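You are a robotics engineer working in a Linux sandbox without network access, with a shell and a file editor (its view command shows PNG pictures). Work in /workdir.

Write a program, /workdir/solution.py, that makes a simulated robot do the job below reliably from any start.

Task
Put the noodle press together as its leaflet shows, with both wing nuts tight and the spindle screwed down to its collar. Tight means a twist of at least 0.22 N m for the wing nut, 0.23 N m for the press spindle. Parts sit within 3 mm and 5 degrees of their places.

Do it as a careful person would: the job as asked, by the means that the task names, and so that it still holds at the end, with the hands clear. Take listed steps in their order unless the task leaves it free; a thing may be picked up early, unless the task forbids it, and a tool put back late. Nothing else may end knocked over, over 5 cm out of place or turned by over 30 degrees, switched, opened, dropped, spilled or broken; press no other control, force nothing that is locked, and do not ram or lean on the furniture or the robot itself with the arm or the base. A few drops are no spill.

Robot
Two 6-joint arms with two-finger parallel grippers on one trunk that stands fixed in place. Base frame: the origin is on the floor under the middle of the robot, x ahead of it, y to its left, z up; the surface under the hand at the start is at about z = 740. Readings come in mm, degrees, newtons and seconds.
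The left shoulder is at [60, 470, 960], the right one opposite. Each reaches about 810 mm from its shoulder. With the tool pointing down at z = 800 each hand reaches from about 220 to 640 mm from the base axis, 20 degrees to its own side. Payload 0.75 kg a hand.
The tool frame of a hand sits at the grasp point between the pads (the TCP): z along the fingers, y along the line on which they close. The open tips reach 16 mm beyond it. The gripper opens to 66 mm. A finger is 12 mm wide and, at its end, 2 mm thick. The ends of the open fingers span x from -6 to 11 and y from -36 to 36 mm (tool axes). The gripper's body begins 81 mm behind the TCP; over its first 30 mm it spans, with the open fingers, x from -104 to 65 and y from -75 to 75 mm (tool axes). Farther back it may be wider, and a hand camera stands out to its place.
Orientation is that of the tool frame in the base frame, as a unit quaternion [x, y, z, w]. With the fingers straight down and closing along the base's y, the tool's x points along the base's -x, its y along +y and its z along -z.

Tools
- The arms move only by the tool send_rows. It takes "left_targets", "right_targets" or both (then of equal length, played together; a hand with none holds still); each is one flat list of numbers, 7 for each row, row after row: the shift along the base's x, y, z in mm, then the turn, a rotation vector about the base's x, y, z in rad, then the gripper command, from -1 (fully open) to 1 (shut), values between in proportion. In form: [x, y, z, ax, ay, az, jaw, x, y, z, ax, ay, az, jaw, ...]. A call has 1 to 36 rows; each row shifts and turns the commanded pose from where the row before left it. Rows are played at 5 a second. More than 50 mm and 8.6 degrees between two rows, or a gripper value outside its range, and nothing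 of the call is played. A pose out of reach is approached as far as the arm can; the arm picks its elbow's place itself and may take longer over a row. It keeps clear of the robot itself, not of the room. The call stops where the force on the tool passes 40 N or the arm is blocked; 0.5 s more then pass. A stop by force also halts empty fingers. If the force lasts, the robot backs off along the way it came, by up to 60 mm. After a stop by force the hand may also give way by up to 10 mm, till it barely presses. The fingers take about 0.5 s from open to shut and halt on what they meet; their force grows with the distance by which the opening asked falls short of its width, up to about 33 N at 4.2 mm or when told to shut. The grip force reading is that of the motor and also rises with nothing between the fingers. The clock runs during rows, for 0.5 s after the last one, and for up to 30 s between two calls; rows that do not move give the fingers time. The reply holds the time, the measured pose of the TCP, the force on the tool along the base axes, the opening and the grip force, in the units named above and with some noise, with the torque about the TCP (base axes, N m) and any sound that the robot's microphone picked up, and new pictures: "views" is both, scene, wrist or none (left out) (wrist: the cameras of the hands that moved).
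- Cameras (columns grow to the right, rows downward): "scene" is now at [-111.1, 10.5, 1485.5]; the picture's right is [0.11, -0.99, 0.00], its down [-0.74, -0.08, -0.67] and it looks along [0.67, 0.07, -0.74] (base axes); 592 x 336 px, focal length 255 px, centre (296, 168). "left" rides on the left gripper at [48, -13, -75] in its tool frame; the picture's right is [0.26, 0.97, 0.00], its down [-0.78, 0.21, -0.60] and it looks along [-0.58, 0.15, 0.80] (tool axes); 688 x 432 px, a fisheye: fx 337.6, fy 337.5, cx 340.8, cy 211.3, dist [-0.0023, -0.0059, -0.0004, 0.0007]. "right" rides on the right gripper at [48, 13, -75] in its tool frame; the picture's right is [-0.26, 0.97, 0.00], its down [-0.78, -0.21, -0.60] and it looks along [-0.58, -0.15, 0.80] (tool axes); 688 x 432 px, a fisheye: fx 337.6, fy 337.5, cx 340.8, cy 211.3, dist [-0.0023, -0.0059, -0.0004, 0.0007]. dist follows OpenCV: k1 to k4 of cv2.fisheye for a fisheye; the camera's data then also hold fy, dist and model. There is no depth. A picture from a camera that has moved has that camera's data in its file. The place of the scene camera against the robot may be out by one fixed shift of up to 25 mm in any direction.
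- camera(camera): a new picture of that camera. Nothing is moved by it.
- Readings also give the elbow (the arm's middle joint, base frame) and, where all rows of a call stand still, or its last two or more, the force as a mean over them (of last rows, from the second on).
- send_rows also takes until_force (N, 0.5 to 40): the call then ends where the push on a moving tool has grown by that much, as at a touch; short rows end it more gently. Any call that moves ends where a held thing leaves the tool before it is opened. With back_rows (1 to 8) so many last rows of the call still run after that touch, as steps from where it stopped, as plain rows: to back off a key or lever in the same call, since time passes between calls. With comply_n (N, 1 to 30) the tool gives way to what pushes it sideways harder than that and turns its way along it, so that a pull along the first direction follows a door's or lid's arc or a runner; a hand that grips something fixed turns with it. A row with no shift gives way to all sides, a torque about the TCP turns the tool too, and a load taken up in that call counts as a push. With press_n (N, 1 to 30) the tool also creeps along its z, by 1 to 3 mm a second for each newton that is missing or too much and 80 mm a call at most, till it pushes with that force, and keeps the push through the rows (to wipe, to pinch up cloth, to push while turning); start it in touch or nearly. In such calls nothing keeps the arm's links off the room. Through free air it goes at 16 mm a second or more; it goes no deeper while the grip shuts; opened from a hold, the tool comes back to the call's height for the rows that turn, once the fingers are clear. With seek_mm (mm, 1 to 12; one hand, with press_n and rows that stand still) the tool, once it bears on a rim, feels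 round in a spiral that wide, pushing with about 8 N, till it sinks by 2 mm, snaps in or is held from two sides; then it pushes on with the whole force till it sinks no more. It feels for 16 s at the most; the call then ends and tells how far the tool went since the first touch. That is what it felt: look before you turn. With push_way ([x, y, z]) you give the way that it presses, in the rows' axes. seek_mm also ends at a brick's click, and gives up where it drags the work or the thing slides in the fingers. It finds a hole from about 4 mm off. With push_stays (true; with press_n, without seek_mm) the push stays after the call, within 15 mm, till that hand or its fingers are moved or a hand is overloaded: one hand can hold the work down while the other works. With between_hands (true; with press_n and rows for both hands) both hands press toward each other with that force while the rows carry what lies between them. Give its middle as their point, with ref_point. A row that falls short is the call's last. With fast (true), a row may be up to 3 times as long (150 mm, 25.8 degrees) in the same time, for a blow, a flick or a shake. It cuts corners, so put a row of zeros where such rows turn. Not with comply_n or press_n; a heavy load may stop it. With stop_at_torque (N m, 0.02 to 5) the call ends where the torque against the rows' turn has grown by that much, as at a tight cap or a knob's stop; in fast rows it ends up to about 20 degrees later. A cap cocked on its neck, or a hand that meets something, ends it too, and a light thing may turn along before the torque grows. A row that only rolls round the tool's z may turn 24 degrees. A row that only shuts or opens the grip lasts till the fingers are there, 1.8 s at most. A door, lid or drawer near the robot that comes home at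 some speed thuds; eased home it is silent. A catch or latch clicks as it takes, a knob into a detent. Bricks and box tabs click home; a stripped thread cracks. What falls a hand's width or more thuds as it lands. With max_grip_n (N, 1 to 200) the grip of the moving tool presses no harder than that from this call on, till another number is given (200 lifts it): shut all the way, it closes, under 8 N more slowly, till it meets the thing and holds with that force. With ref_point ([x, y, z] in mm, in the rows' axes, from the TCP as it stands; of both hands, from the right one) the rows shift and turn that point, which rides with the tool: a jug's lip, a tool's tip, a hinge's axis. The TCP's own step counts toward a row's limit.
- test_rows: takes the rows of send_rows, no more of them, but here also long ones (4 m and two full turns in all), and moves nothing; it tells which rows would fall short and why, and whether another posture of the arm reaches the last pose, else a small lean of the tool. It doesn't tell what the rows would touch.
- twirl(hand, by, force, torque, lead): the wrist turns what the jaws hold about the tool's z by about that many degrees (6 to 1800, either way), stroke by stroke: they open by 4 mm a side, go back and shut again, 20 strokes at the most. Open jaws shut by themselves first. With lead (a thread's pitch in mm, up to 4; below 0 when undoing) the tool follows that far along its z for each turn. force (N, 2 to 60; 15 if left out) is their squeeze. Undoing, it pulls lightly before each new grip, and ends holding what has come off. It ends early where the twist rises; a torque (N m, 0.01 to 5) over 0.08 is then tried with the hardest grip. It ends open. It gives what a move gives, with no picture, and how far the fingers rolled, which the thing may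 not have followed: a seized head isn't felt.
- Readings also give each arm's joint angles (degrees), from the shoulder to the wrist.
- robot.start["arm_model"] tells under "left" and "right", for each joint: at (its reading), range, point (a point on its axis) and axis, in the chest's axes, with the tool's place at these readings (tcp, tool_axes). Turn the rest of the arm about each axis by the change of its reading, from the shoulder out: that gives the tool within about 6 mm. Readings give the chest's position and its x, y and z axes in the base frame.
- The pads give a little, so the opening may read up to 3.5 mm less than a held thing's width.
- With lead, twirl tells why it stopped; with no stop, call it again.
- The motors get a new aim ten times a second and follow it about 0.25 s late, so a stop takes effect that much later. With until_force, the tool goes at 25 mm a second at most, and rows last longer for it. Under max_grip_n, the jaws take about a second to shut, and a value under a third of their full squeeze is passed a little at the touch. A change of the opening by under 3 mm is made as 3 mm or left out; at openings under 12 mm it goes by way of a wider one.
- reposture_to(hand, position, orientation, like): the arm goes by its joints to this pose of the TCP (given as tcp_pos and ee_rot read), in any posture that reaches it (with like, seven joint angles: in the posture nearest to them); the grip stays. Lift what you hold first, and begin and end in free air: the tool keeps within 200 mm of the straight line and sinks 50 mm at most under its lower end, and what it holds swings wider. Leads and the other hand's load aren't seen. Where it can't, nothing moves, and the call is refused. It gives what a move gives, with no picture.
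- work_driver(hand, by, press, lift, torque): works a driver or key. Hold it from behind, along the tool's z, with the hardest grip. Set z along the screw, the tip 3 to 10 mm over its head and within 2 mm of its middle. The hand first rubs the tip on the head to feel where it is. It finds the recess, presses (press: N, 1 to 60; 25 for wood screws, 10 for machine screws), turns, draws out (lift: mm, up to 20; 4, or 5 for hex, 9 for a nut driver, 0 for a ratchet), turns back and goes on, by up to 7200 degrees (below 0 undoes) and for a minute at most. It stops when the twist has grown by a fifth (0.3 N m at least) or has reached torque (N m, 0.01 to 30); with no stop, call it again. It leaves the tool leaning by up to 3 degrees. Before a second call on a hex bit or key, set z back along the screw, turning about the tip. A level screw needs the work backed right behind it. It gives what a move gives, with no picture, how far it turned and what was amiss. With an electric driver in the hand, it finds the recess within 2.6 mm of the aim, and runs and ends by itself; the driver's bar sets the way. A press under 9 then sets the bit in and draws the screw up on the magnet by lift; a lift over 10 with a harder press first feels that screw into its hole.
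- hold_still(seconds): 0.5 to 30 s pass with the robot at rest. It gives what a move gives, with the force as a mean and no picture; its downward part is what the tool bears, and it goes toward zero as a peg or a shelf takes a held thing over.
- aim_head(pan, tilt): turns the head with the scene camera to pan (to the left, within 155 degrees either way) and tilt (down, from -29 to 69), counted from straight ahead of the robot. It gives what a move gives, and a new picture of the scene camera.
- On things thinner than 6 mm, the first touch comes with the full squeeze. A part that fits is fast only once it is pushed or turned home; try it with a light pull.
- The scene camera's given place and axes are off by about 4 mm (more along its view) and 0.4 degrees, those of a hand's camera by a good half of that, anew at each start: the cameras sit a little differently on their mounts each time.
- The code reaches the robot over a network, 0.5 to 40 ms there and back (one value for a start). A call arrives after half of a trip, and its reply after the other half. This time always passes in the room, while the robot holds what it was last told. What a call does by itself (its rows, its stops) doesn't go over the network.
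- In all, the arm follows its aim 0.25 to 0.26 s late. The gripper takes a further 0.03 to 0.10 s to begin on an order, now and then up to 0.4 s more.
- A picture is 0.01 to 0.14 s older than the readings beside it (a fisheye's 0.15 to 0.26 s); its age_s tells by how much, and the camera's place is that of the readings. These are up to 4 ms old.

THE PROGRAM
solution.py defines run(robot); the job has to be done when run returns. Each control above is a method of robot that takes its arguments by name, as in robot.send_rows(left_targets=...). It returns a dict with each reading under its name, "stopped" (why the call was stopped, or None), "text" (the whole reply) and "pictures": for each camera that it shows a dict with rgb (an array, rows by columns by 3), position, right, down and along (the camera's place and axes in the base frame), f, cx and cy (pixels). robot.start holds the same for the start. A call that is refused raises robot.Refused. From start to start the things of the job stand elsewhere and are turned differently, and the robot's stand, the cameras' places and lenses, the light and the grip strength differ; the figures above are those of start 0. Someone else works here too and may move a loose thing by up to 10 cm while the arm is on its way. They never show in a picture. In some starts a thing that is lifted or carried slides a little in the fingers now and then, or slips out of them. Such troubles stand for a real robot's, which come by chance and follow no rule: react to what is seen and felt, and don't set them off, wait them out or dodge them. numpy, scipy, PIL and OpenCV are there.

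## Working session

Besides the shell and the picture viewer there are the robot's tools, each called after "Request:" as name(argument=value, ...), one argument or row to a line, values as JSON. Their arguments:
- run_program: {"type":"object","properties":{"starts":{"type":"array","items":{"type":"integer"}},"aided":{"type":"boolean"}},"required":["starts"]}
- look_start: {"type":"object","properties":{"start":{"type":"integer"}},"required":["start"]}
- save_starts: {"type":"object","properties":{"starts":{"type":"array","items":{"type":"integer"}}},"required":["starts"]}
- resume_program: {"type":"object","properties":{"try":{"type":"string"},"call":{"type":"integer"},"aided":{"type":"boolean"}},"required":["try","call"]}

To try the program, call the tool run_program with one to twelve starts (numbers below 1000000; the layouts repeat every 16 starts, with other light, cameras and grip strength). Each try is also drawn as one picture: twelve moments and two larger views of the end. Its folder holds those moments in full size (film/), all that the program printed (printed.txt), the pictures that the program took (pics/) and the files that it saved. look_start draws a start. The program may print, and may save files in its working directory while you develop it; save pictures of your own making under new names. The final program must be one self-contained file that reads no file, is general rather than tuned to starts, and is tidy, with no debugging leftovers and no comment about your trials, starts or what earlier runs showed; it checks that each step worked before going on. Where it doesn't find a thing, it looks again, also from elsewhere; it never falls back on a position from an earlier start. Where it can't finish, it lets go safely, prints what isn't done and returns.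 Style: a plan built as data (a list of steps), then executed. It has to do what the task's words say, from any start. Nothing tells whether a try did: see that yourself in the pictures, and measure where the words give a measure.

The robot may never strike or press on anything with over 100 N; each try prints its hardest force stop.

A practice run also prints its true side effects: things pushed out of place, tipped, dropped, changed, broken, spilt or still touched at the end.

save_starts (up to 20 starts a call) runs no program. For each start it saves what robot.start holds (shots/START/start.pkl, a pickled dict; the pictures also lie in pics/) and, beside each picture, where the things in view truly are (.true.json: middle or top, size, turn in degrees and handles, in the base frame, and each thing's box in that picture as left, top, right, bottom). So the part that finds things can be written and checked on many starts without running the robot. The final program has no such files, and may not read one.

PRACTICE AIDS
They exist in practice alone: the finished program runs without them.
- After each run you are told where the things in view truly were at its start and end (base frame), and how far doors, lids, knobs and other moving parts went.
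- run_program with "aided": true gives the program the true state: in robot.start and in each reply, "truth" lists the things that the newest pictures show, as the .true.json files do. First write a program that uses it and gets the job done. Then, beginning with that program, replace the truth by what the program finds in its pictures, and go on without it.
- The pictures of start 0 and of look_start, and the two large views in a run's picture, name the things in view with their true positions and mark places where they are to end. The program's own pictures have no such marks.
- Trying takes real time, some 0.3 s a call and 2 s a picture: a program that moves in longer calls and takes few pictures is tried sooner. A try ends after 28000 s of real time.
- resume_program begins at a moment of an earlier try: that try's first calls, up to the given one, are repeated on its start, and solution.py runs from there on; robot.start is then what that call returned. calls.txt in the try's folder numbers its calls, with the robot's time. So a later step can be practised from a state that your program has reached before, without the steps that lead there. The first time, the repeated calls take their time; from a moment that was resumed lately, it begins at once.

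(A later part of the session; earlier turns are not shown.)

```bash
cd /workdir && wc -l src/*.py && cat src/k_move.py
```

```text
    88 src/a_geometry.py
   178 src/b_shapes.py
    87 src/c_kit.py
   303 src/d_vision.py
    74 src/e_arm.py
   107 src/f_belief.py
   115 src/g_room.py
   340 src/h_rig.py
   238 src/i_grasps.py
    42 src/j_layout.py
    99 src/j_search.py
   211 src/k_look.py
   324 src/k_move.py
   139 src/l_wrench.py
    66 src/m_plan.py
  2411 total


# ---------------------------------------------------- taking and setting down
def resting_spread(mm, degrees):
    """How far off a part that rests on the bench may be."""
    return spread_of((mm, mm, 0.4), (0.4, 0.4, degrees))


def headroom(name, part, tool):
    """How far a tool has to rise for its fingertips to be over the part."""
    return apply(part, shape_of(name).corners)[:, 2].max() - apply(tool, PAD)[2] + 15


def rise_by(rig, hand, height):
    rig.arms[hand].relax()
    return rig.glide(hand, shifted(rig.tool(hand), height * Z), 10.0)


def shut_on(rig, plan):
    """Shuts the fingers. True if they hold the part as planned.

    A nut is held lightly, and by its wings only if they lie square between the pads: else it would shoot out.
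    """
    arm, width = rig.arms[plan.hand], plan.grasp["width"]
    if kind_of(plan.name) != "nut":
        rig.fingers(plan.hand, 0, pushing=not plan.grasp["fits"])
    else:
        rig.fingers(plan.hand, 0, pushing=True, force=6)
        if plan.grasp["fits"] and arm.width < width - 0.5:
            return False
        rig.fingers(plan.hand, 0, pushing=True, force=12)
    return abs(arm.width - width) < 5 if plan.grasp["fits"] else arm.width > 1.5


def take(rig, plan):
    """Grips a part as planned, and lifts it."""
    name, hand, arm, sink = plan.name, plan.hand, rig.arms[plan.hand], handling(plan.name).sink
    held = inv(rig.where(name)) @ plan.start @ plan.grasp["tool"]

    def target(rise):
        return shifted(rig.where(name) @ held, rise * Z)

    def refind():
        return rig.look(hand, "board", name).found[name]

    above, lift = headroom(name, rig.where(name), target(0)), lift_for(rig, name)
    arm.opening = plan.grasp["opening"]
    go(rig, hand, target(above + 30), [target(0)])
    rig.belief.loosen(name, "pose", resting_spread(3, 4))
    seen = refind()
    rig.glide(hand, target(above + 2))
    if not (refind() or seen):
        raise Lost("the %s is not where it was" % name)
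    rig.settle(hand, target(above - 3), 1.5, 4)
    rig.glide(hand, target(1 + sink / 3), 6.0, touching=True)
    if np.linalg.norm(difference(rig.tool(hand), target(1 + sink / 3))[:3] * [1, 1, 0.5]) > 2:
        rig.glide(hand, target(8), 6.0)
        rig.settle(hand, target(1 + sink / 3), 1.0, 2)
    if sink:
        rig.glide(hand, target(-sink), 3.0, touching=True)
    if not shut_on(rig, plan):
        rig.misses.append((hand, target(0)))
        rig.fingers(hand, plan.grasp["opening"])
        rise_by(rig, hand, above + 20)
        raise Lost("the fingers missed the " + name)
    grip = inv(rig.tool(hand)) @ rig.where(name) @ held @ inv(plan.grasp["tool"])
    off = untwist(pose(-PAD) @ grip @ plan.grasp["tool"] @ pose(PAD)) * [1, 0, 1, 0, 1, 0]
    arm.held, arm.held_width = name, arm.width
    rig.belief.put(name, hand, pose(PAD) @ twist(off) @ pose(-PAD) @ inv(plan.grasp["tool"]),
                   spread_of((1.5, 0.4, 1.5), (4, 4, 4) if kind_of(name) == "nut" else (2, 4, 2)), PAD)
    height = rig.tool(hand)[2, 3]
    rise_by(rig, hand, lift + 5)
    if rig.tool(hand)[2, 3] < height + lift / 3:
        let_go(rig, plan, None, rig.where(name), resting_spread(4, 8))
        raise Setback("the %s doesn't come free" % name)


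def check_grip(rig, hand, *names):
    """Looks at the part in a hand, which may have slid in the fingers. True if it was seen."""
    name = rig.arms[hand].held
    rig.belief.loosen(name, "pose", spread_of((1, 0.1, 1), (0.5, 2, 0.5)))
    view = rig.look(hand, name, *names)
    if not view.found[name]:
        rig.belief.loosen(name, "pose", spread_of((6, 1, 6), (4, 14, 4)))
        rig.see(view, name)
    return bool(view.found[name])


def grasp_of(rig, hand):
    """The grasp that a hand really has, as an array of one."""
    tool, width = inv(rig.grip(hand)), rig.arms[hand].width
    return np.array([(tool, tool, 0, width, min(width + 14, FULL_OPENING), True)], GRASP)


def let_go(rig, plan, carrier, T, spread):
    """Opens the fingers and lifts them off the part, which is then believed to be at T on the carrier."""
    hand, arm = plan.hand, rig.arms[plan.hand]
    above = headroom(plan.name, rig.where(plan.name), rig.tool(hand))
    arm.held = None
    rig.belief.put(plan.name, carrier, T, spread)
    rig.fingers(hand, arm.width + 13)
    rise_by(rig, hand, max(above, plan.retreat) + 10)


def set_down(rig, plan):
    """Puts the held part down at its stop-over."""
    name, hand = plan.name, plan.hand
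    tool = plan.end @ plan.grasp["tool"]
    go(rig, hand, shifted(tool, 40 * Z), [tool], 30.0)
    check_grip(rig, hand, "board")
    level = plan.end @ inv(rig.grip(hand))
    if np.isfinite(strain(rig.belief.joints(hand, level))) and angle_between(level[:3, 2], tool[:3, 2]) < 15:
        tool = level
    tips = [(PAD[0], side * rig.arms[hand].width / 2, 16) for side in (1, -1)]
    tool = shifted(tool, (BOARD_TOP - apply(tool, np.vstack([apply(rig.grip(hand), shape_of(name).corners), tips]))[:, 2].min()) * Z)
    rig.glide(hand, shifted(tool, 10 * Z), 10.0, touching=True)
    rig.glide(hand, shifted(tool, -3 * Z), 3.0, touching=True)
    let_go(rig, plan, None, plan.end, resting_spread(4, 8))


def put_away(rig, hand):
    """Puts down what a hand holds, wherever that is easiest: so that it rests steadily, or else as it hangs."""
    name, grasp, plans = rig.arms[hand].held, grasp_of(rig, hand), []
    lowest = max(apply(rig.grip(hand), shape_of(name).corners)[:, 2].max(), 17)
    for rests, steady in stop_overs(rig, name):
        alike = (rests[:, None] @ handling(name).likes).reshape(-1, 4, 4)
        hanging = pose(np.r_[apply(rests[0], shape_of(name).centre)[:2], BOARD_TOP + lowest], STRAIGHT_DOWN) @ spins(12) @ rig.grip(hand)
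        for ends, extra in ((alike, 0 if steady else 3), (hanging, 4)):
            costs = ease(rig, hand, pose(6 * Z) @ ends, grasp, (40, 0), rig.keep_out + rig.bodies([name]))[-1, :, 0]
            plans.append(Carry(costs.min() + extra, name, hand, None, grasp[0], ends[costs.argmin()]))
    plans = [plan for plan in plans if np.isfinite(plan.cost)]
    if not plans:
        raise Setback("there is no place to put the %s down" % name)
    set_down(rig, min(plans, key=lambda plan: plan.cost))


# -------------------------------------------------------------------- fitting
LEDGE = 194.0  # where the rods widen, under their threads
SUPPORTS = {"die": "cradle", "barrel": "die", "piston": "barrel", "spindle": "bar"}


def jolted(rig, mm=0.7):
    """The press stands loose, so a push may have shifted it."""
    rig.belief.loosen("base", "pose", spread_of((mm, mm, 0), (0, 0, 0.45 * mm)))


class Fitting:
    """Brings a held part to its seat, while the other hand looks on."""

    def __init__(self, rig, plan):
        self.rig, self.plan, self.name, self.hand = rig, plan, plan.name, plan.hand
        self.how = handling(plan.name)
        self.support = SUPPORTS.get(kind_of(plan.name), "base")
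        self.seen = [self.name] + [self.support] * (self.support != "base")
        self.end = inv(rig.where("base")) @ plan.end
        self.onlooker = other(plan.hand)

    def seat(self, x=None):
        """The seat, centred on what bears the part."""
        base = self.rig.where("base", x)
        off = apply(inv(base) @ self.rig.where(self.support, x), shape_of(self.support).centre) * [1, 1, 0]
        return base @ shifted(self.end, off)

    def target(self, rise):
        return shifted(self.seat(), rise * Z) @ inv(self.rig.grip(self.hand))

    def offset(self, x=None):
        return inv(self.seat(x)) @ self.rig.where(self.name, x)

    def rise(self):
        return self.offset()[2, 3]

    def doubt(self):
        """How unsure it is how the part lies over its seat: in mm, and in which direction."""
        covariance = self.rig.belief.doubt(self.offset)
        sizes, axes = np.linalg.eigh(covariance[:2, :2] + np.diag([covariance[5, 5] * self.how.span ** 2, 0]))
        return np.sqrt(sizes[1]), self.rig.where(self.name)[:3, :2] @ axes[:, 1]

    def hover(self):
        """Holds the part over its seat. If it has slid far in the fingers, the way in is planned anew."""
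        rig, hand, plan = self.rig, self.hand, self.plan
        go(rig, hand, self.target(self.how.entry + 18), [self.target(plan.fall)], 30.0)
        if not check_grip(rig, hand, *self.seen[1:]):
            raise Setback("the %s has slid in the fingers" % self.name)
        slid = untwist(rig.grip(hand) @ plan.grasp["tool"])
        if np.linalg.norm(slid[:3]) > 9 or np.degrees(np.linalg.norm(slid[3:])) > 12:
            plan.grasp = grasp_of(rig, hand)[0]
            falls, ends, costs = putting_costs(rig, hand, self.name, plan.grasp[None], rig.keep_out + rig.bodies([self.name]))
            if not np.isfinite(costs.min()):
                raise Setback("the %s can't be fitted as it is held now" % self.name)
            f, e, _ = np.unravel_index(costs.argmin(), costs.shape)
            plan.fall, self.end = falls[f], inv(rig.where("base")) @ ends[e]
            self.hover()

    def survey(self):
        """Has the other hand look at part and seat, each time across the direction that is least sure."""
        rig = self.rig
        way = rig.belief.joints(self.hand, np.array([self.target(rise) for rise in np.linspace(self.plan.fall, self.how.entry + 35, 5)]))
        avoid = [body for q in way for body in rig.arm_bodies(self.hand, q)]
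        for count in range(3):
            size, direction = self.doubt()
            if count and size < 0.5:
                break
            point = self.seat()[:3, 3] + (self.how.entry + 6) * Z
            posture = vantage(rig, self.onlooker, point, self.how.elevations[0], 130 + self.how.span / 2, direction, self.seen, avoid=avoid)
            look_from(rig, self.onlooker, posture, *self.seen)

    def line_up(self):
        for _ in range(3):
            self.rig.settle(self.hand, self.target(self.how.entry + 5), 0.8, 4)
            self.rig.look(self.onlooker, *self.seen)
            off = self.offset()
            if np.hypot(*off[:2, 3]) + abs(rotvec(off)[2]) * self.how.span < 1.1:
                break

    def watch(self):
        """Looks at the part after a push, which may have moved it in the fingers."""
        self.rig.belief.loosen(self.name, "pose", spread_of((0.7, 0.1, 0.7), (0.5, 2, 0.5)))
        jolted(self.rig, 0.4)
        self.rig.look(self.onlooker, *self.seen)

    def enter(self, feeling):
        """Tries to start the part into its seat, straight or by feeling round for it. True if it went in, at both ends."""
        rig, hand, how = self.rig, self.hand, self.how
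        if feeling:
            rig.send(hand, rig.arms[hand].rows([rig.arms[hand].aim] * 2), press_n=2, seek_mm=4, push_way=[0, 0, -1])
        else:
            rig.glide(hand, self.target(how.entry - (7 if how.span else 10)), 3.0, touching=True)
        self.watch()
        return self.rise() + how.span * abs(self.offset()[2, 1]) < how.entry - (2 if how.span else 4)

    def lower(self):
        """Slides the part down to where it is let go: in short steps, so that a catch isn't forced but stirred free."""
        rig, hand, fall, catches = self.rig, self.hand, self.plan.fall, 0
        ledge = LEDGE - self.end[2, 3] if self.support == "base" else -np.inf
        enough = fall + (6 if fall else 2.5)
        while self.rise() > enough and catches < 8:
            near_ledge = -8 < self.rise() - ledge < 10
            rise = max(self.rise() - (6 if near_ledge else 18), fall - 3, ledge - 4 if self.rise() > ledge + 2 else -np.inf)
            if not rig.glide(hand, self.target(rise), 5.0, touching=True):
                break
            if self.rise() > max(rise + (2.5 if near_ledge or rise < 0 else 6), enough):
                catches += 1
                if self.how.span or catches % 3 == 0:
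                    self.watch()
                    rig.glide(hand, self.target(self.rise()), 3.0, touching=True)
                rig.stir(hand, 3, min(1 + catches, 4))

    def run(self):
        rig = self.rig
        for attempt in range(6):
            self.hover()
            self.survey()
            self.line_up()
            if self.enter(feeling=attempt % 3 == 2):
                break
            rig.glide(self.hand, self.target(self.how.entry + 18), 8.0)
        else:
            raise Setback("the %s won't go in" % self.name)
        self.lower()
        jolted(rig)
        let_go(rig, self.plan, "base", inv(rig.where("base")) @ self.seat(), self.how.play)


def seen_in_seat(rig, name):
    """Looks along the way into a part's seat. Gives its pose from the seat; the belief has it there, or not at all."""
    how, shape, views = handling(name), shape_of(name), []
    point = apply(seat_of(rig, name), shape.centre) + (25 if name == "piston" else 0) * Z
    way_in = Shape().drum(25 + how.span, 0, how.entry + shape.corners[:, 2].max(), BLACK), seat_of(rig, name)
    turned = [np.eye(4)] if how.turns > 2 or how.span else spins(12)[:6]
    spread = spread_of((0.8, 0.8, 7), (2, 2, 0.5 if len(turned) == 1 else 10))
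    for view in islice(views_of(rig, name, point, how.elevations[1], 130 + shape.radius, [way_in]), 2):
        views.append(view)
        seat, others = seat_of(rig, name), rig.bodies([name])
        best = max((fit_near(views, shape, shifted(seat @ spin, rise * Z), spread, others)
                    for rise in np.arange(0, how.entry + 10, 20) for spin in turned), key=merit)
        offset = inv(seat) @ best.pose
        if best.share > 0.33 and merit(best) > 5 and is_down(offset):
            level = pose(offset[:3, 3] * [0, 0, len(turned) > 1], rot(Z, yaw_of(offset[:3, 0])))
            rig.belief.put(name, "base", pose(SEATS[name]) @ level, how.play)
            return offset
    if best.share > 0.38 and merit(best) > 10:
        rig.belief.put(name, None, best.pose, spread_of(1, 1))
        return offset
    rig.lose(name)
    return None


def is_down(offset):
    return offset is not None and offset[2, 3] < 4.5 and angle_between(offset[:3, 2], Z) < 6


def carry(rig, plan):
    take(rig, plan)
    if plan.fall is None:
        set_down(rig, plan)
    else:
        Fitting(rig, plan).run()


def fit(rig, name):
    """Brings a part to its seat, by way of stop-overs if need be, and sees that it sits there."""
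    for _ in range(5):
        over_seat = np.linalg.norm((rig.middle(name) - seat_of(rig, name)[:3, 3])[:2]) < 30 and rig.middle(name)[2] > BOARD_TOP + 70
        if over_seat and is_down(seen_in_seat(rig, name)):
            return
        locate(rig, name)
        carry(rig, plan_carry(rig, name))
    raise Setback("the %s doesn't sit" % name)


def fetch_early(rig):
    """Moves those parts to a free spot that the hands couldn't take well once the press has grown."""
    order = list(SEATS)
    for count, name in enumerate(order):
        if count and name not in ON_STAND:
            later = rig.keep_out + rig.bodies(order[:count + 1]) + [(shape_of(part), seat_of(rig, part)) for part in order[:count]]
            if easiest(rig, name, later) > easiest(rig, name, rig.keep_out + rig.bodies([name])) + STOP_OVER + 1:
                locate(rig, name)
                carry(rig, plan_carry(rig, name, later))


def easiest(rig, name, bodies):
    return min(costs.min() for costs in taking_costs(rig, name, bodies)[1].values())
```

```bash
cd /workdir && cat src/e_arm.py
```

```text
# ---------------------------------------------------------------- kinematics
HANDS = ("left", "right")
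UPPER_ARM, FOREARM, TOOL = np.array([59.5, 0, 300.0]), 300.0, 199.8
JOINT_LOW = np.radians([-175, -104, 2, -175, -105, -175])
JOINT_HIGH = np.radians([175, 70, 178, 175, 126, 175])


def shoulder(hand):
    return np.array([60, 470 if hand == "left" else -470, 960.0])


def turns(axis, angles):
    """Rotation matrices about a base axis (1 for y, 2 for z)."""
    i, j = (axis + 1) % 3, (axis + 2) % 3
    R = np.zeros(np.shape(angles) + (3, 3))
    R[..., axis, axis] = 1
    R[..., i, i] = R[..., j, j] = np.cos(angles)
    R[..., j, i] = np.sin(angles)
    R[..., i, j] = -R[..., j, i]
    return R


def links(hand, q):
    """Poses of the forearm (at the elbow) and of the tool, for joints q (... x 6, rad, base frame's sense)."""
    q = np.asarray(q)
    upper = turns(2, q[..., 0]) @ turns(1, q[..., 1])
    fore = upper @ turns(1, q[..., 2]) @ turns(2, q[..., 3])
    forearm, tool = np.zeros((2,) + q.shape[:-1] + (4, 4))
    forearm[..., :3, :3], forearm[..., :3, 3] = fore, shoulder(hand) + upper @ UPPER_ARM
    tool[..., :3, :3] = fore @ turns(1, q[..., 4]) @ turns(2, q[..., 5])
    tool[..., :3, 3] = forearm[..., :3, 3] + FOREARM * fore[..., 2] + TOOL * tool[..., :3, 2]
    forearm[..., 3, 3] = tool[..., 3, 3] = 1
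    return forearm, tool


def forward(hand, q):
    return links(hand, q)[1]


def inverse(hand, T):
    """Joints for tool poses T, with the wrist bent forward. Out of reach, the elbow comes out straight."""
    w = T[..., :3, 3] - TOOL * T[..., :3, 2] - shoulder(hand)
    out, up = np.hypot(w[..., 0], w[..., 1]), w[..., 2]
    length, crank = np.linalg.norm(UPPER_ARM), np.arctan2(UPPER_ARM[0], UPPER_ARM[2])
    bend = np.arccos(np.clip((out ** 2 + up ** 2 - length ** 2 - FOREARM ** 2) / (2 * length * FOREARM), -1, 1))
    q0 = np.arctan2(w[..., 1], w[..., 0])
    q1 = np.arctan2(out, up) - np.arctan2(FOREARM * np.sin(bend), length + FOREARM * np.cos(bend)) - crank
    q2 = bend + crank
    R = np.swapaxes(turns(2, q0) @ turns(1, q1 + q2), -1, -2) @ T[..., :3, :3]
    return np.stack([q0, q1, q2, np.arctan2(R[..., 1, 2], R[..., 0, 2]), np.arccos(np.clip(R[..., 2, 2], -1, 1)),
                     np.arctan2(R[..., 2, 1], -R[..., 2, 0])], -1)


def difference(A, B):
    """The shift and turn, in base axes, from pose B to pose A."""
    return np.r_[A[:3, 3] - B[:3, 3], rotvec(A[:3, :3] @ B[:3, :3].T)]


def jacobian(hand, q):
    moved = forward(hand, q + 1e-4 * np.eye(6))
    here = forward(hand, q)
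    return np.array([difference(T, here) for T in moved]).T / 1e-4


def read_joints(hand, reply):
    """The joint readings, made finer by the reading of the tool's pose."""
    q = np.radians(np.array(reply[hand + "_joint angles"])[[0, 1, 3, 4, 5, 6]])
    q *= [1, 1, 1, 1, 1, 1] if hand == "right" else [-1, 1, 1, -1, 1, -1]
    read = pose(reply[hand + "_tcp_pos"], Rotation.from_quat(reply[hand + "_ee_rot"]).as_matrix())
    weight = np.r_[[1 / 0.1] * 3, [1 / 0.0007] * 3]
    J = weight[:, None] * jacobian(hand, q)
    return q + np.linalg.solve(J.T @ J + np.eye(6) / 0.0005 ** 2, J.T @ (weight * difference(read, forward(hand, q))))
```

```bash
cd /workdir && cat src/h_rig.py
```

```text
# -------------------------------------------------------- the robot, as a rig
FULL_OPENING = 66.0
STRAIGHT_DOWN = rot(Y, 180)


class Setback(Exception):
    """Something didn't go as planned; the step may be tried again."""


class Blocked(Setback):
    """There is no free way."""


class Lost(Setback):
    """A part isn't where it was believed to be."""


class Arm:
    """An arm's readings, and what it was last told.

    aim is where the joints would be if nothing held the hand back. They sag under the arm's weight, and friction
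    leaves each of them short by its play; side (-1 to 1) is where in the play it stands. bias is what else is amiss.
    """
    PLAY = np.radians([0.29, 0.08, 0.45, 0.18, 0.05, 0.40])
    SWING = np.radians([0.7, 1.0, 0.8, 1.0, 0.8, 0.8])  # a turn that surely frees a joint
    STIFFNESS = np.array([43, 265, 227, 10, 37, 10.4])  # N m for each radian
    WEIGHT = np.array([0, 13.1, 7.3, 0, 0, 0])  # N at the wrist that the motors leave to each joint's stiffness

    def __init__(self, hand, reply):
        self.hand = hand
        self.q = self.aim = read_joints(hand, reply)
        self.side, self.bias = np.zeros(6), np.zeros(6)
        self.opening, self.width = FULL_OPENING, reply[hand + "_gripper_width"]
        self.held, self.held_width = None, 0.0
        self.lens = View(reply["pictures"][hand])
        self.lens.pose = inv(forward(hand, self.q)) @ self.lens.pose
        self.mounts = [self.lens.pose]  # readings of the camera's pose in the tool frame
        self.asked = self.command()
        if np.linalg.norm(rotvec(self.asked[:3, :3] @ STRAIGHT_DOWN)) < 0.02:  # the rest of the lean is sag, too
            self.asked[:3, :3] = STRAIGHT_DOWN

    def sees(self, points):
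        """Which points (in the tool frame) the camera has in view, past the open fingers."""
        flat, eye = points.reshape(-1, 3), self.lens.pose[:3, 3]
        free = np.isinf(self.lens.cast([(*body, 2.0) for body in hand_bodies(np.eye(4), FULL_OPENING)[1:]], unit(flat - eye))[0])
        return (free & self.lens.inside(self.lens.project(flat), 15)).reshape(points.shape[:-1])

    def give(self):
        """How far the joints sag at their aim, and how much play they have there."""
        tools = forward(self.hand, self.aim + 1e-4 * np.eye(7, 6))
        tip, wrist = (10 * (z[:6] - z[6]) for z in (tools[:, 2, 3], tools[:, 2, 3] - TOOL * tools[:, 2, 2]))
        torque = self.WEIGHT * wrist + 0.8 * (tip - wrist) + 0.5 * bool(self.held) * tip
        return torque / self.STIFFNESS, self.PLAY + np.radians([0, 1.5, 0, 0, 0, 0]) * np.abs(wrist)

    def command(self):
        """The pose to ask for, so that the joints come to rest at their aim."""
        sag, play = self.give()
        return forward(self.hand, self.aim + self.bias + sag + play * self.side)

    def rows(self, path):
        """Rows that take the joints along a path of postures."""
        rows = []
        for q in path:
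            moves = np.abs(q - self.aim) * LEVERS > 0.12
            self.side, self.aim = np.where(moves, np.sign(q - self.aim), self.side), np.where(moves, q, self.aim)
            step = difference(self.command(), self.asked)
            only_rolls = np.linalg.norm(step[:3]) < 0.1 and np.linalg.norm(np.cross(step[3:], self.asked[:3, 2])) < 3e-4
            parts = 1 + int(max(np.linalg.norm(step[:3]) / 49.5, np.degrees(np.linalg.norm(step[3:])) / (23.5 if only_rolls else 8.55)))
            step = np.r_[np.round(step[:3] / parts, 1), np.round(step[3:] / parts, 4)]  # no finer than the robot counts
            self.asked = pose(self.asked[:3, 3] + parts * step[:3], Rotation.from_rotvec(parts * step[3:]).as_matrix() @ self.asked[:3, :3])
            rows += [[*step, 1 - 2 * self.opening / FULL_OPENING]] * parts
        return rows

    def stopped(self):
        """After a stop, rows count from the pose that keeps the tool where it is."""
        self.relax()
        self.asked = forward(self.hand, self.q + 0.76 * self.give()[0])

    def learn(self):
        """Puts what the joints fell short by, in free air, down to bias."""
        self.bias, self.aim = self.bias + self.aim - self.q, self.q

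    def relax(self):
        """From the next row on, the arm stays where it is and pushes nowhere."""
        self.aim, self.side = self.q, np.zeros(6)


def eased(length, step):
    """Shares of a way that start and end slowly and are at most one step apart."""
    n = int(np.ceil(length / step)) + 2 * (length > 0.5 * step) + (length == 0)
    speeds = np.minimum(np.minimum(np.arange(1, n + 1), np.arange(n, 0, -1) ** 1.5), 3)
    return np.cumsum(speeds) / speeds.sum()


def between(A, B, shares):
    """Poses on the straight way from A to B."""
    d = difference(B, A)
    return np.array([pose(A[:3, 3] + s * d[:3], Rotation.from_rotvec(s * d[3:]).as_matrix() @ A[:3, :3]) for s in shares])


class Rig:
    """Moves the arms, takes pictures, and keeps what is believed about the robot and the things around it."""

    def __init__(self, robot):
        self.robot, self.reply = robot, robot.start
        self.arms = {hand: Arm(hand, robot.start) for hand in HANDS}
        self.belief = Belief()
        self.keep_out = []  # (shape, pose) of spaces that the arms stay out of
        self.last_seen = {}  # for each part that is missing, a point near which it should be
        self.misses = []  # (hand, tool pose) of the grasps that failed

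    def call(self, name, **arguments):
        self.reply = getattr(self.robot, name)(**arguments)
        for hand, arm in self.arms.items():
            q, arm.width = read_joints(hand, self.reply), self.reply[hand + "_gripper_width"]
            if np.abs(q - arm.q).max() > 1e-3:
                self.belief.moved(hand, np.linalg.norm(q - arm.q))
            arm.q = q
        return self.reply

    # Where things are.
    def tool(self, hand, x=None):
        return self.belief.tool(hand, self.arms[hand].q, x)

    def where(self, name, x=None):
        carrier = self.belief.carrier(name)
        frame = np.eye(4) if carrier is None else self.tool(carrier, x) if carrier in HANDS else self.where(carrier, x)
        return frame @ self.belief.local(name, x)

    def grip(self, hand):
        """The held part's pose in the tool frame."""
        return self.belief.local(self.arms[hand].held)

    def bodies(self, but=()):
        return [(shape_of(name), self.where(name)) for name in self.belief.anchors if name not in but]

    def middle(self, name):
        return apply(self.where(name), shape_of(name).centre) if name in self.belief.anchors else self.last_seen[name]

    def inland(self, points):
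        """How far points are inside the board's edges."""
        return np.min(KIT["board"].corners.max(0)[:2] - np.abs(apply(inv(self.where("board")), points)[:, :2]), 1)

    def lose(self, name):
        """Gives up the belief about where a part is."""
        self.last_seen[name] = self.middle(name)
        self.belief.anchors.pop(name, None)
        for arm in self.arms.values():
            if arm.held == name:
                arm.held = None

    def arm_bodies(self, hand, q=None):
        arm = self.arms[hand]
        forearm, tool = self.belief.links(hand, arm.q if q is None else q)
        upper = pose(shoulder(hand), align(Z, forearm[:3, 3] - shoulder(hand)))
        return hand_bodies(tool, arm.width) + [(LINK, forearm), (LINK, upper)]

    def obstacles(self, hand):
        return self.keep_out + self.bodies([self.arms[hand].held]) + self.arm_bodies(other(hand))

    def clearance(self, hand, opening=None, bodies=None):
        """A function that tells the room which an arm, with what it holds, has in each of some postures."""
        arm, bodies = self.arms[hand], bodies or self.obstacles(hand)

        def room(q):
            forearms, tools = self.belief.links(hand, q)
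            least = hand_clearance(forearms, tools, opening or (arm.width if arm.held else max(arm.opening, 1)), bodies).min(0)
            if arm.held:
                least = np.minimum(least, PART_CLOUDS[kind_of(arm.held)].clearance(tools @ self.grip(hand), bodies))
            return least

        return room

    # Moving.
    def send(self, hand, rows, **options):
        """True if the rows were played to their end."""
        arm = self.arms[hand]
        for part in np.array_split(rows, (len(rows) + 35) // 36):
            reply = self.call("send_rows", **{hand + "_targets": part.ravel().tolist()}, **options)
            name, done = arm.held, not (reply["stopped"] or "out of reach" in reply["text"] or "press_n" in options)
            if not done:
                arm.stopped()
            if name and ("left the tool" in (reply["stopped"] or "") or arm.width < 0.4 * arm.held_width):
                arm.stopped()
                self.lose(name)
                raise Lost("the %s has slipped out of the fingers" % name)
            if not done:
                return False
        return True

    def play(self, hand, path, still=1, touching=False, **options):
        """Sends an arm along a path. True if it wasn't stopped. With touching, a lag is put down to contact."""
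        arm = self.arms[hand]
        done = self.send(hand, arm.rows([*path] + [path[-1] if len(path) else arm.aim] * still), **options)
        if done and not touching and len(path):
            arm.learn()
        return done

    def travel(self, hand, goal, speed=40.0):
        """Takes an arm to a posture, round all that is in the way. If it can be, a load stays low and over the board."""
        arm = self.arms[hand]
        ends, room = np.array([arm.aim, goal]), self.clearance(hand)
        room_at_ends, places = room(ends) - 0.5, forward(hand, ends)[:, :3, 3]

        def free(q):
            away = np.linalg.norm((q[:, None] - ends) * LEVERS, axis=2)
            needed = np.minimum((room_at_ends + 0.1 * away).min(1), ROOMY - 1)
            return (room(q) > needed) & (np.isfinite(strain(q)) | (away.min(1) < 60))

        def safe(q):
            points = forward(hand, q)[:, :3, 3]
            low = points[:, 2] < max(*places[:, 2], 1040) + 60
            return free(q) & low & (self.inland(points) > min(*self.inland(places) - 15, 70))

        way = arm.held and find_way(arm.aim, goal, safe) or find_way(arm.aim, goal, free)
        if way is None:
            raise Blocked("no free way for the %s arm" % hand)
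        path = []
        for a, b in zip(way, way[1:]):
            tools = forward(hand, np.linspace(a, b, 11))
            steps = np.array([difference(B, A) for A, B in zip(tools, tools[1:])])
            length = 10 * max(np.linalg.norm(steps[:, :3], axis=1).max(), 380 * np.linalg.norm(steps[:, 3:], axis=1).max())
            path += [a + s * (b - a) for s in eased(length, speed)]
        if not self.play(hand, path):
            raise Setback("the %s arm was stopped on its way" % hand)

    def line(self, hand, goal, speed=15.0):
        """The path that takes the tool straight to a pose."""
        start = self.belief.tool(hand, self.arms[hand].aim)
        d = difference(goal, start)
        length = max(np.linalg.norm(d[:3]), 200 * np.linalg.norm(d[3:]))
        return self.belief.joints(hand, between(start, goal, eased(length, speed)))

    def glide(self, hand, goal, speed=15.0, **options):
        return self.play(hand, self.line(hand, goal, speed), **options)

    def settle(self, hand, goal, within=1.2, tries=5, back=Z):
        """Brings the tool to a pose in free air. Each try comes in the same way, so that friction errs alike."""
        arm, q = self.arms[hand], self.belief.joints(hand, goal)
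        away = self.belief.joints(hand, shifted(goal, 12 * back)) - q
        away = np.where(away < 0, -1, 1) * np.maximum(np.abs(away), arm.SWING)
        for _ in range(tries):
            d = difference(goal, self.tool(hand))
            height = d[:3] @ back
            if np.linalg.norm(d[:3] - height * back) < within and abs(height) < 2 * within and np.linalg.norm(d[3:]) < within / 80:
                return True
            self.play(hand, [(arm.aim + q + away) / 2] + [q + share * away for share in (1, 1, 0.75, 0.5, 0.3, 0.15, 0.05, 0)])
        return False

    def stir(self, hand, down, sideways, rounds=2):
        """Pushes a part that is on its way in down with a light force, and to all sides in turn (N)."""
        arm = self.arms[hand]
        give = jacobian(hand, arm.q)[:3] / 1000 / arm.STIFFNESS
        angles = np.arange(12 * rounds) * np.pi / 6
        forces = [(sideways * np.cos(a), sideways * np.sin(a), -down) for a in angles] + [(0, 0, -down)]
        self.play(hand, arm.q + np.array(forces) @ give, touching=True)

    def anchor(self, hand):
        """In free air: sends the arm to the very pose that the rows are believed to count from. A stop leaves that in doubt."""
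        asked = self.arms[hand].asked
        with suppress(self.robot.Refused):
            self.call("reposture_to", hand=hand, position=asked[:3, 3].tolist(), like=list(self.reply[hand + "_joint angles"]),
                      orientation=Rotation.from_matrix(asked[:3, :3]).as_quat().tolist())

    def fingers(self, hand, opening, pushing=False, force=200):
        """Opens or shuts the fingers. Unless it is to go on pushing, the arm relaxes first."""
        arm = self.arms[hand]
        if not pushing:
            arm.relax()
        rows = arm.rows([arm.aim])
        arm.opening = float(np.clip(opening, 0, FULL_OPENING))
        self.send(hand, rows + arm.rows([arm.aim] * 2), max_grip_n=force)

    # Looking.
    def picture(self, camera, reply=None):
        """A view whose camera(x) gives its camera's pose for a state x of the belief."""
        if reply is None and camera == "scene":
            reply = self.robot.camera(camera=camera)
        elif reply is None:
            self.play(camera, [], views="wrist")
            reply = self.reply
        view, belief = View(reply["pictures"][camera]), self.belief
        view.owner, view.found, view.tried = camera, {}, {}
        if camera == "scene":
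            read = view.pose
            view.camera = lambda x: read @ twist(belief.part(camera, "mount", x))
        else:
            q, mounts = self.arms[camera].q, self.arms[camera].mounts
            mounts.append(inv(forward(camera, q)) @ view.pose)
            mount = mounts[0] @ twist(np.mean([untwist(inv(mounts[0]) @ T) for T in mounts], 0))
            view.camera = lambda x: belief.tool(camera, q, x) @ mount @ twist(belief.part(camera, "mount", x))
        return self.place(view)

    def place(self, view):
        view.pose = view.camera(self.belief.x)
        view.blockers = [(shape, T, 2.5) for hand in HANDS for shape, T in self.arm_bodies(hand)
                         if hand != view.owner or shape in FINGERS.values()]
        return view

    def gauge(self, view):
        """Corrects the place of a hand's camera by the outline of its own, empty fingers."""
        hand = view.owner

        def measure(spread):
            fit = Fit([view], hand_bodies(self.tool(hand), self.arms[hand].width)[1:], self.tool(hand), spread).search()
            return fit if fit.share > 0.5 else None

        view.blockers = []
        fit = self.belief.observe(lambda x: inv(view.camera(x)) @ self.tool(hand, x), measure)
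        self.place(view)
        return fit

    def see(self, view, name):
        """Corrects the belief by what a view shows of a thing. Gives the fit, or None if it didn't show."""
        shape = shape_of(name)

        def frame(x):
            return self.where(name, x) @ pose(shape.centre)

        def measure(spread):
            fit = Fit([view], [(shape, self.where(name))], frame(None), spread, self.bodies([name])).search()
            view.tried[name] = fit
            return fit if fit.support > (25 if name in ("base", "board") else 10) and fit.share > 0.27 and fit.z @ fit.z < 25 else None

        view.found[name] = self.belief.observe(lambda x: inv(view.camera(x)) @ frame(x), measure)
        self.place(view)
        return view.found[name]

    def look(self, camera, *names):
        """Takes a picture, and corrects the belief by the base and by the named things in it."""
        view = self.picture(camera)
        for name in ("base", *names):
            self.see(view, name)
        return view


def other(hand):
    return HANDS[1 - HANDS.index(hand)]
```

```bash
cd /workdir && cat src/d_vision.py
```

```text
# -------------------------------------------------------------------- vision
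def ramp(x, low, high):
    return np.clip((x - low) / (high - low), 0, 1)


def sample(image, uv):
    """The image's values at an array of (column, row) places."""
    flat = np.ascontiguousarray(uv.reshape(-1, uv.shape[-2], 2), np.float32)
    values = cv2.remap(image, flat, None, cv2.INTER_LINEAR, borderMode=cv2.BORDER_REPLICATE)
    return values.reshape(uv.shape[:-1] + image.shape[2:])


def edge_field(rgb):
    """Edge strength (0 to 1) times the cosine and sine of twice the edge's angle."""
    gx, gy = (cv2.Sobel(rgb, cv2.CV_32F, *order, scale=1 / 8) for order in ((1, 0), (0, 1)))
    xx, yy, xy = (gx * gx).mean(2), (gy * gy).mean(2), (gx * gy).mean(2)
    field = cv2.GaussianBlur(np.dstack([xx - yy, 2 * xy]), (0, 0), 0.8)
    return field / (cv2.GaussianBlur(xx + yy, (0, 0), 0.8)[..., None] + 25)


class View:
    """A picture, its lens, and the pose of its camera."""

    def __init__(self, picture):
        self.rgb = cv2.GaussianBlur(np.asarray(picture["rgb"], np.float32), (0, 0), 0.6)
        self.size = np.array(self.rgb.shape[1::-1])
        self.focal = np.array([picture["f"], picture.get("fy", picture["f"])], float)
        self.middle = np.array([picture["cx"], picture["cy"]], float)
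        self.dist = picture["dist"] if picture.get("model") == "fisheye" else None
        axes = np.array([picture["right"], picture["down"], picture["along"]]).T
        self.pose = pose(picture["position"], Rotation.from_matrix(axes).as_matrix())
        self.blockers = []  # (shape, pose, margin) of robot parts in the picture
        self._cache = {}

    def _bend(self, theta):
        t = theta * theta
        return 1 + t * (self.dist[0] + t * (self.dist[1] + t * (self.dist[2] + t * self.dist[3])))

    def project(self, points):
        p = (points - self.pose[:3, 3]) @ self.pose[:3, :3]
        if self.dist is None:
            return p[..., :2] / np.maximum(p[..., 2:], 1e-3) * self.focal + self.middle
        r = np.hypot(p[..., 0], p[..., 1]) + 1e-9
        theta = np.arctan2(r, p[..., 2])
        return p[..., :2] * (theta * self._bend(np.minimum(theta, 1.4)) / r)[..., None] * self.focal + self.middle

    def rays(self, uv):
        xy = (uv - self.middle) / self.focal
        if self.dist is None:
            return unit(np.c_[xy, np.ones(len(xy))]) @ self.pose[:3, :3].T
        theta = bent = np.linalg.norm(xy, axis=1)
        for _ in range(3):
            theta = bent / self._bend(theta)
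        return np.c_[unit(xy) * np.sin(theta)[:, None], np.cos(theta)] @ self.pose[:3, :3].T

    def inside(self, uv, border=4):
        ok = np.all((uv > border) & (uv < self.size - 1 - border), -1)
        return ok if self.dist is None else ok & (np.linalg.norm(uv - self.middle, axis=-1) < 1.02 * self.focal[0] - border)

    def likeness(self):
        """For each pixel and each colour of the kit, how well they agree (0 to 1)."""
        if "likeness" not in self._cache:
            coarse = self.rgb[::4, ::4].reshape(-1, 3)
            level = coarse.mean(1)
            plain = coarse[(level > 60) & (level < 225) & (np.ptp(coarse, axis=1) < 0.25 * level)]
            cast = np.median(plain / plain.mean(1, keepdims=True), 0) if len(plain) > 200 else np.ones(3)
            bright = max(np.percentile(level, 60), 120)
            r, g, b = cv2.split(cv2.GaussianBlur(self.rgb, (0, 0), 0.7) / cast.astype(np.float32))
            level = np.maximum(r, g) + 20
            red = ramp((r - np.maximum(g, b)) / level, 0.15, 0.3) * ramp((g - b) / (np.abs(r - b) + 1), 0.45, 0.3)
            yellow = ramp((np.minimum(r, g) - b) / level, 0.12, 0.25) * (1 - red)
            grey = 1 - np.maximum(red, yellow)
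            black = ramp(np.maximum(r, g) / bright, 0.92, 0.55)
            white = grey * ramp(np.minimum(r, b), 70, 150)
            self._cache["likeness"] = np.dstack([np.ones_like(r), grey, red, yellow, black, white]).astype(np.float32)
        return self._cache["likeness"]

    def patches(self, colour, blur):
        """How much of a colour there is round each pixel."""
        if (colour, blur) not in self._cache:
            self._cache[colour, blur] = cv2.GaussianBlur(self.likeness()[..., colour], (0, 0), blur)
        return self._cache[colour, blur]

    def fields(self, blur):
        """Blurred maps for the coarse search: edge direction, and the slopes of redness and yellowness."""
        if blur not in self._cache:
            if "edges" not in self._cache:
                self._cache["edges"] = edge_field(self.rgb)
            edges = cv2.GaussianBlur(self._cache["edges"], (0, 0), blur) * np.float32(0.7 * np.hypot(blur, 1.5))
            edges /= np.maximum(np.linalg.norm(edges, axis=2, keepdims=True), 1)
            maps = [edges]
            for colour in (RED, YELLOW):
                soft = cv2.GaussianBlur(self.likeness()[..., colour], (0, 0), blur) * np.float32(2.5 * blur / 8)
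                maps.append(np.dstack([cv2.Sobel(soft, cv2.CV_32F, 1, 0), cv2.Sobel(soft, cv2.CV_32F, 0, 1)]))
            self._cache[blur] = maps
        return self._cache[blur]

    def cast(self, bodies, rays):
        """Distance to, and colour of, the first of the (shape, pose) bodies along each ray."""
        depth, colour = np.full(len(rays), np.inf), np.zeros(len(rays), int)
        for shape, T, *margin in bodies:
            t, c = shape.cast(apply(inv(T), self.pose[:3, 3]), rays @ T[:3, :3], *margin)
            colour, depth = np.where(t < depth, c, colour), np.minimum(t, depth)
        return depth, colour


class Edges:
    """The edges of some bodies that a view should show."""

    def __init__(self, view, bodies, others=(), step=3.0):
        self.view = view
        eye = view.pose[:3, 3]
        rows = []
        for shape, T in bodies:
            s = shape.edges_from(apply(inv(T), eye))
            rows.append(np.c_[apply(T, s[:, :3]), s[:, 3:6] @ T[:3, :3].T, s[:, [6, 14]]])
        s = np.vstack(rows)
        uv = view.project(s[:, :3])
        along = (view.project(s[:, :3] + 0.1 * s[:, 3:6]) - uv) * 10
        pixels = np.minimum(np.linalg.norm(along, axis=1) * s[:, 6], step) * view.inside(uv)
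        keep = np.flatnonzero(np.diff(np.floor(np.cumsum(pixels) / step + 1e-6), prepend=0) > 0)
        s, uv, normal = s[keep], uv[keep], unit(along[keep])[:, ::-1] * (1, -1)
        solid = [*bodies, *others]
        depth = np.linalg.norm(s[:, :3] - eye, axis=1)
        seen = view.cast(solid + view.blockers, unit(s[:, :3] - eye))[0] > depth - 0.3
        s, self.uv, self.normal = s[seen], uv[seen], normal[seen]
        self.points, self.weight = s[:, :3], s[:, 7]
        beside = np.vstack([self.uv - 2 * self.normal, self.uv + 2 * self.normal])
        self.sides = view.cast(solid, view.rays(beside))[1].reshape(2, -1)

    def __len__(self):
        return len(self.points)

    def motion(self, frame):
        """Pixels that each sample moves for a small twist of the bodies in that frame (n x 2 x 6)."""
        axes = frame[:3, :3].T
        moves = [np.broadcast_to(a, self.points.shape) for a in axes]
        moves += [np.cross(a, self.points - frame[:3, 3]) for a in axes]
        steps = np.array([0.01] * 3 + [1e-4] * 3)[:, None, None]
        return ((self.view.project(self.points + np.array(moves) * steps) - self.uv) / steps).transpose(1, 2, 0)

    def coarse_scores(self, shifts, blur):
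        """How well the edges match for each of many sets of pixel shifts (m x n x 2)."""
        edges, *slopes = self.view.fields(blur)
        uv = self.uv + shifts
        nx, ny = self.normal.T
        score = np.sum(sample(edges, uv) * np.c_[nx * nx - ny * ny, 2 * nx * ny].astype(np.float32), 2) @ self.weight
        for colour, slope in zip((RED, YELLOW), slopes):
            rise = (self.sides[1] == colour) * 1.0 - (self.sides[0] == colour)
            k = np.flatnonzero(rise)
            if len(k):
                score += 1.5 * np.sum(sample(slope, uv[:, k]) * self.normal[k], 2) @ (rise * self.weight)[k]
        return score

    def match(self, reach):
        """For each sample, the offset along its normal to the likeliest edge, and that edge's quality (0 to 1)."""
        n = int(np.ceil(reach)) + 3
        offsets = np.arange(-n, n + 1)
        line = self.uv[:, None] + offsets[None, :, None] * self.normal[:, None]
        sideways = self.normal[:, None, ::-1] * (1.5, -1.5)
        left, middle, right = (sample(self.view.rgb, line + k * sideways) for k in (-1, 0, 1))
        colours = (left + middle + right) / 3
        across = np.sqrt(np.mean(np.gradient(colours, axis=1) ** 2, 2))
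        along = np.sqrt(np.mean((right - left) ** 2, 2)) / 3
        quality = across ** 2 / (across ** 2 + 12 + 3 * along ** 2)
        rows, columns = np.arange(len(self))[:, None], np.arange(len(offsets))
        pixel = np.clip(np.rint(line), 0, self.view.size - 1).astype(int)
        likeness = self.view.likeness()[pixel[..., 1], pixel[..., 0]]
        for side, shift in ((0, -2), (1, 2)):
            there, mine, other = np.clip(columns + shift, 0, 2 * n), self.sides[side][:, None], self.sides[1 - side][:, None]
            agrees = likeness[rows, there, mine]
            outline = (mine != other) & ((other == RED) | (other == YELLOW))
            quality *= (0.25 + 0.75 * agrees) * (1 - 0.6 * outline * likeness[rows, there, other])
        peak = np.zeros(across.shape, bool)
        peak[:, 1:-1] = (across[:, 1:-1] >= across[:, :-2]) & (across[:, 1:-1] > across[:, 2:])
        best = np.argmax(quality * peak * across ** 0.15 * np.exp(-0.5 * (offsets / reach) ** 2), 1).clip(1, 2 * n - 1)
        rows = rows[:, 0]
        a, b, c = across[rows, best - 1], across[rows, best], across[rows, best + 1]
        offset = offsets[best] + np.clip(0.5 * (a - c) / np.minimum(a - 2 * b + c, -1e-6), -0.5, 0.5)
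        return offset, (quality * peak)[rows, best]


class Fit:
    """Bodies, moved together so that their edges lie on those of one or more views.

    The motion is twist(spread @ z) in the given frame, with z standard normal beforehand.
    """
    PIXEL_NOISE = 1.5  # well over a sample's own scatter: neighbours share their errors

    def __init__(self, views, bodies, frame, spread, others=(), z=None):
        self.views, self.bodies, self.frame, self.spread, self.others = views, bodies, frame, spread, others
        self.z = np.zeros(spread.shape[1]) if z is None else z
        self.information = np.zeros((len(self.z),) * 2)
        self.support = self.expected = 0.0

    @property
    def motion(self):
        return self.frame @ twist(self.spread @ self.z) @ inv(self.frame)

    @property
    def pose(self):
        return self.motion @ self.bodies[0][1]

    @property
    def share(self):
        """The share of the expected edges that were found."""
        return self.support / (self.expected + 5)

    def fill(self):
        """How much of the first body is in sight and has its colour, in the view that shows it best."""
        shape, shares = self.bodies[0][0], []
        points = apply(self.pose, np.random.default_rng(0).uniform(shape.corners.min(0), shape.corners.max(0), (400, 3)))
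        for view in self.views:
            uv, rays = view.project(points), unit(points - view.pose[:3, 3])
            depth, colour = view.cast([(shape, self.pose)], rays)
            shown = view.inside(uv) & (depth < view.cast([*self.others, *view.blockers], rays)[0])
            column, row = np.rint(uv[shown]).astype(int).T
            shares.append(view.likeness()[row, column, colour[shown]].sum() / (np.isfinite(depth).sum() + 1))
        return max(shares)

    def edges(self, step=3.0):
        motion = self.motion
        bodies = [(shape, motion @ T) for shape, T in self.bodies]
        found = [Edges(view, bodies, self.others, step) for view in self.views]
        frame = pose(apply(motion, self.frame[:3, 3]), self.frame[:3, :3])
        return [(e, e.motion(frame) @ self.spread) for e in found if len(e)]

    def refine(self, reaches=(4, 2.5, 1.5)):
        for reach in reaches:
            found = self.edges()
            if not found:
                break
            slope = np.vstack([np.einsum("nk,nkj->nj", e.normal, J) for e, J in found])
            offset, quality = np.hstack([e.match(reach) for e, _ in found])
            weight = np.hstack([e.weight for e, _ in found])
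            change = np.zeros(len(self.z))
            for scale in reach * np.array([1, 0.7, 0.5, 0.4, 0.4]):
                miss = offset - slope @ change
                w = weight * quality / (1 + (miss / scale) ** 2) ** 2 / self.PIXEL_NOISE ** 2
                self.information = slope.T @ (w[:, None] * slope)
                change = np.linalg.solve(self.information + np.eye(len(change)), slope.T @ (w * offset) - self.z)
            self.z = self.z + change
            good = quality * np.exp(-0.5 * (offset - slope @ change) ** 2)
            self.support, self.expected = good @ weight, weight.sum()
        return self

    def search(self, tries=3):
        """Looks over the whole spread, coarse to fine, and refines the best few places."""
        found = self.edges()
        if not found:
            return self
        count = sum(len(e) for e, _ in found)
        found = self.edges(3.0 * max(1, count / 220)) or found
        slope = np.vstack([np.einsum("nk,nkj->nj", e.normal, J) for e, J in found])
        metric = slope.T @ slope / len(slope)
        pixels = np.sqrt(np.trace(metric))
        if pixels < 2:
            return self.refine()
        blurs = [b for b in (8, 4, 2) if b <= max(2, pixels / 2.5)]
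        random = np.random.default_rng(0)

        def scores(dz, blur):
            total = sum(e.coarse_scores(np.tensordot(dz, J, (1, 2)), blur) for e, J in found)
            return total / len(slope) - 0.004 * np.sum((self.z + dz) ** 2, 1)

        def distinct(dz, score, apart, most):
            chosen = []
            for _ in range(most):
                chosen.append(dz[np.argmax(score)])
                gap = dz - chosen[-1]
                score = np.where(np.sum(gap @ metric * gap, 1) < apart ** 2, -np.inf, score)
                if not np.isfinite(score.max()):
                    break
            return chosen

        dz = 1.3 * random.standard_normal((2000, len(self.z)))
        dz[0] = 0
        seeds = distinct(dz, scores(dz, blurs[0]), 1.2 * blurs[0], tries + 3)
        for blur in blurs:
            local = np.linalg.cholesky(np.linalg.inv(np.eye(len(self.z)) + 2 * metric / blur ** 2))
            best = []
            for seed in seeds:
                for width in (1.2, 0.6):
                    dz = seed + width * random.standard_normal((120, len(self.z))) @ local.T
                    score = scores(dz, blur)
                    seed = dz[np.argsort(score)[-8:]].mean(0)
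                best.append((seed, score.max()))
            seeds = distinct(np.array([b[0] for b in best]), np.array([b[1] for b in best]), blur, len(best))
        fits = [Fit(self.views, self.bodies, self.frame, self.spread, self.others, self.z + seed).refine()
                for seed in seeds[:tries]]
        return max(fits, key=lambda f: f.support - 0.3 * f.expected - 0.5 * f.z @ f.z)

    def covariance(self):
        """Of the twist in the frame."""
        return self.spread @ np.linalg.inv(self.information + np.eye(len(self.z))) @ self.spread.T


def spread_of(mm, degrees):
    """A spread with these standard deviations along and about the three axes."""
    sizes = np.r_[np.broadcast_to(mm, 3), np.radians(np.broadcast_to(degrees, 3))]
    return np.diag(sizes)[:, sizes > 0]
```

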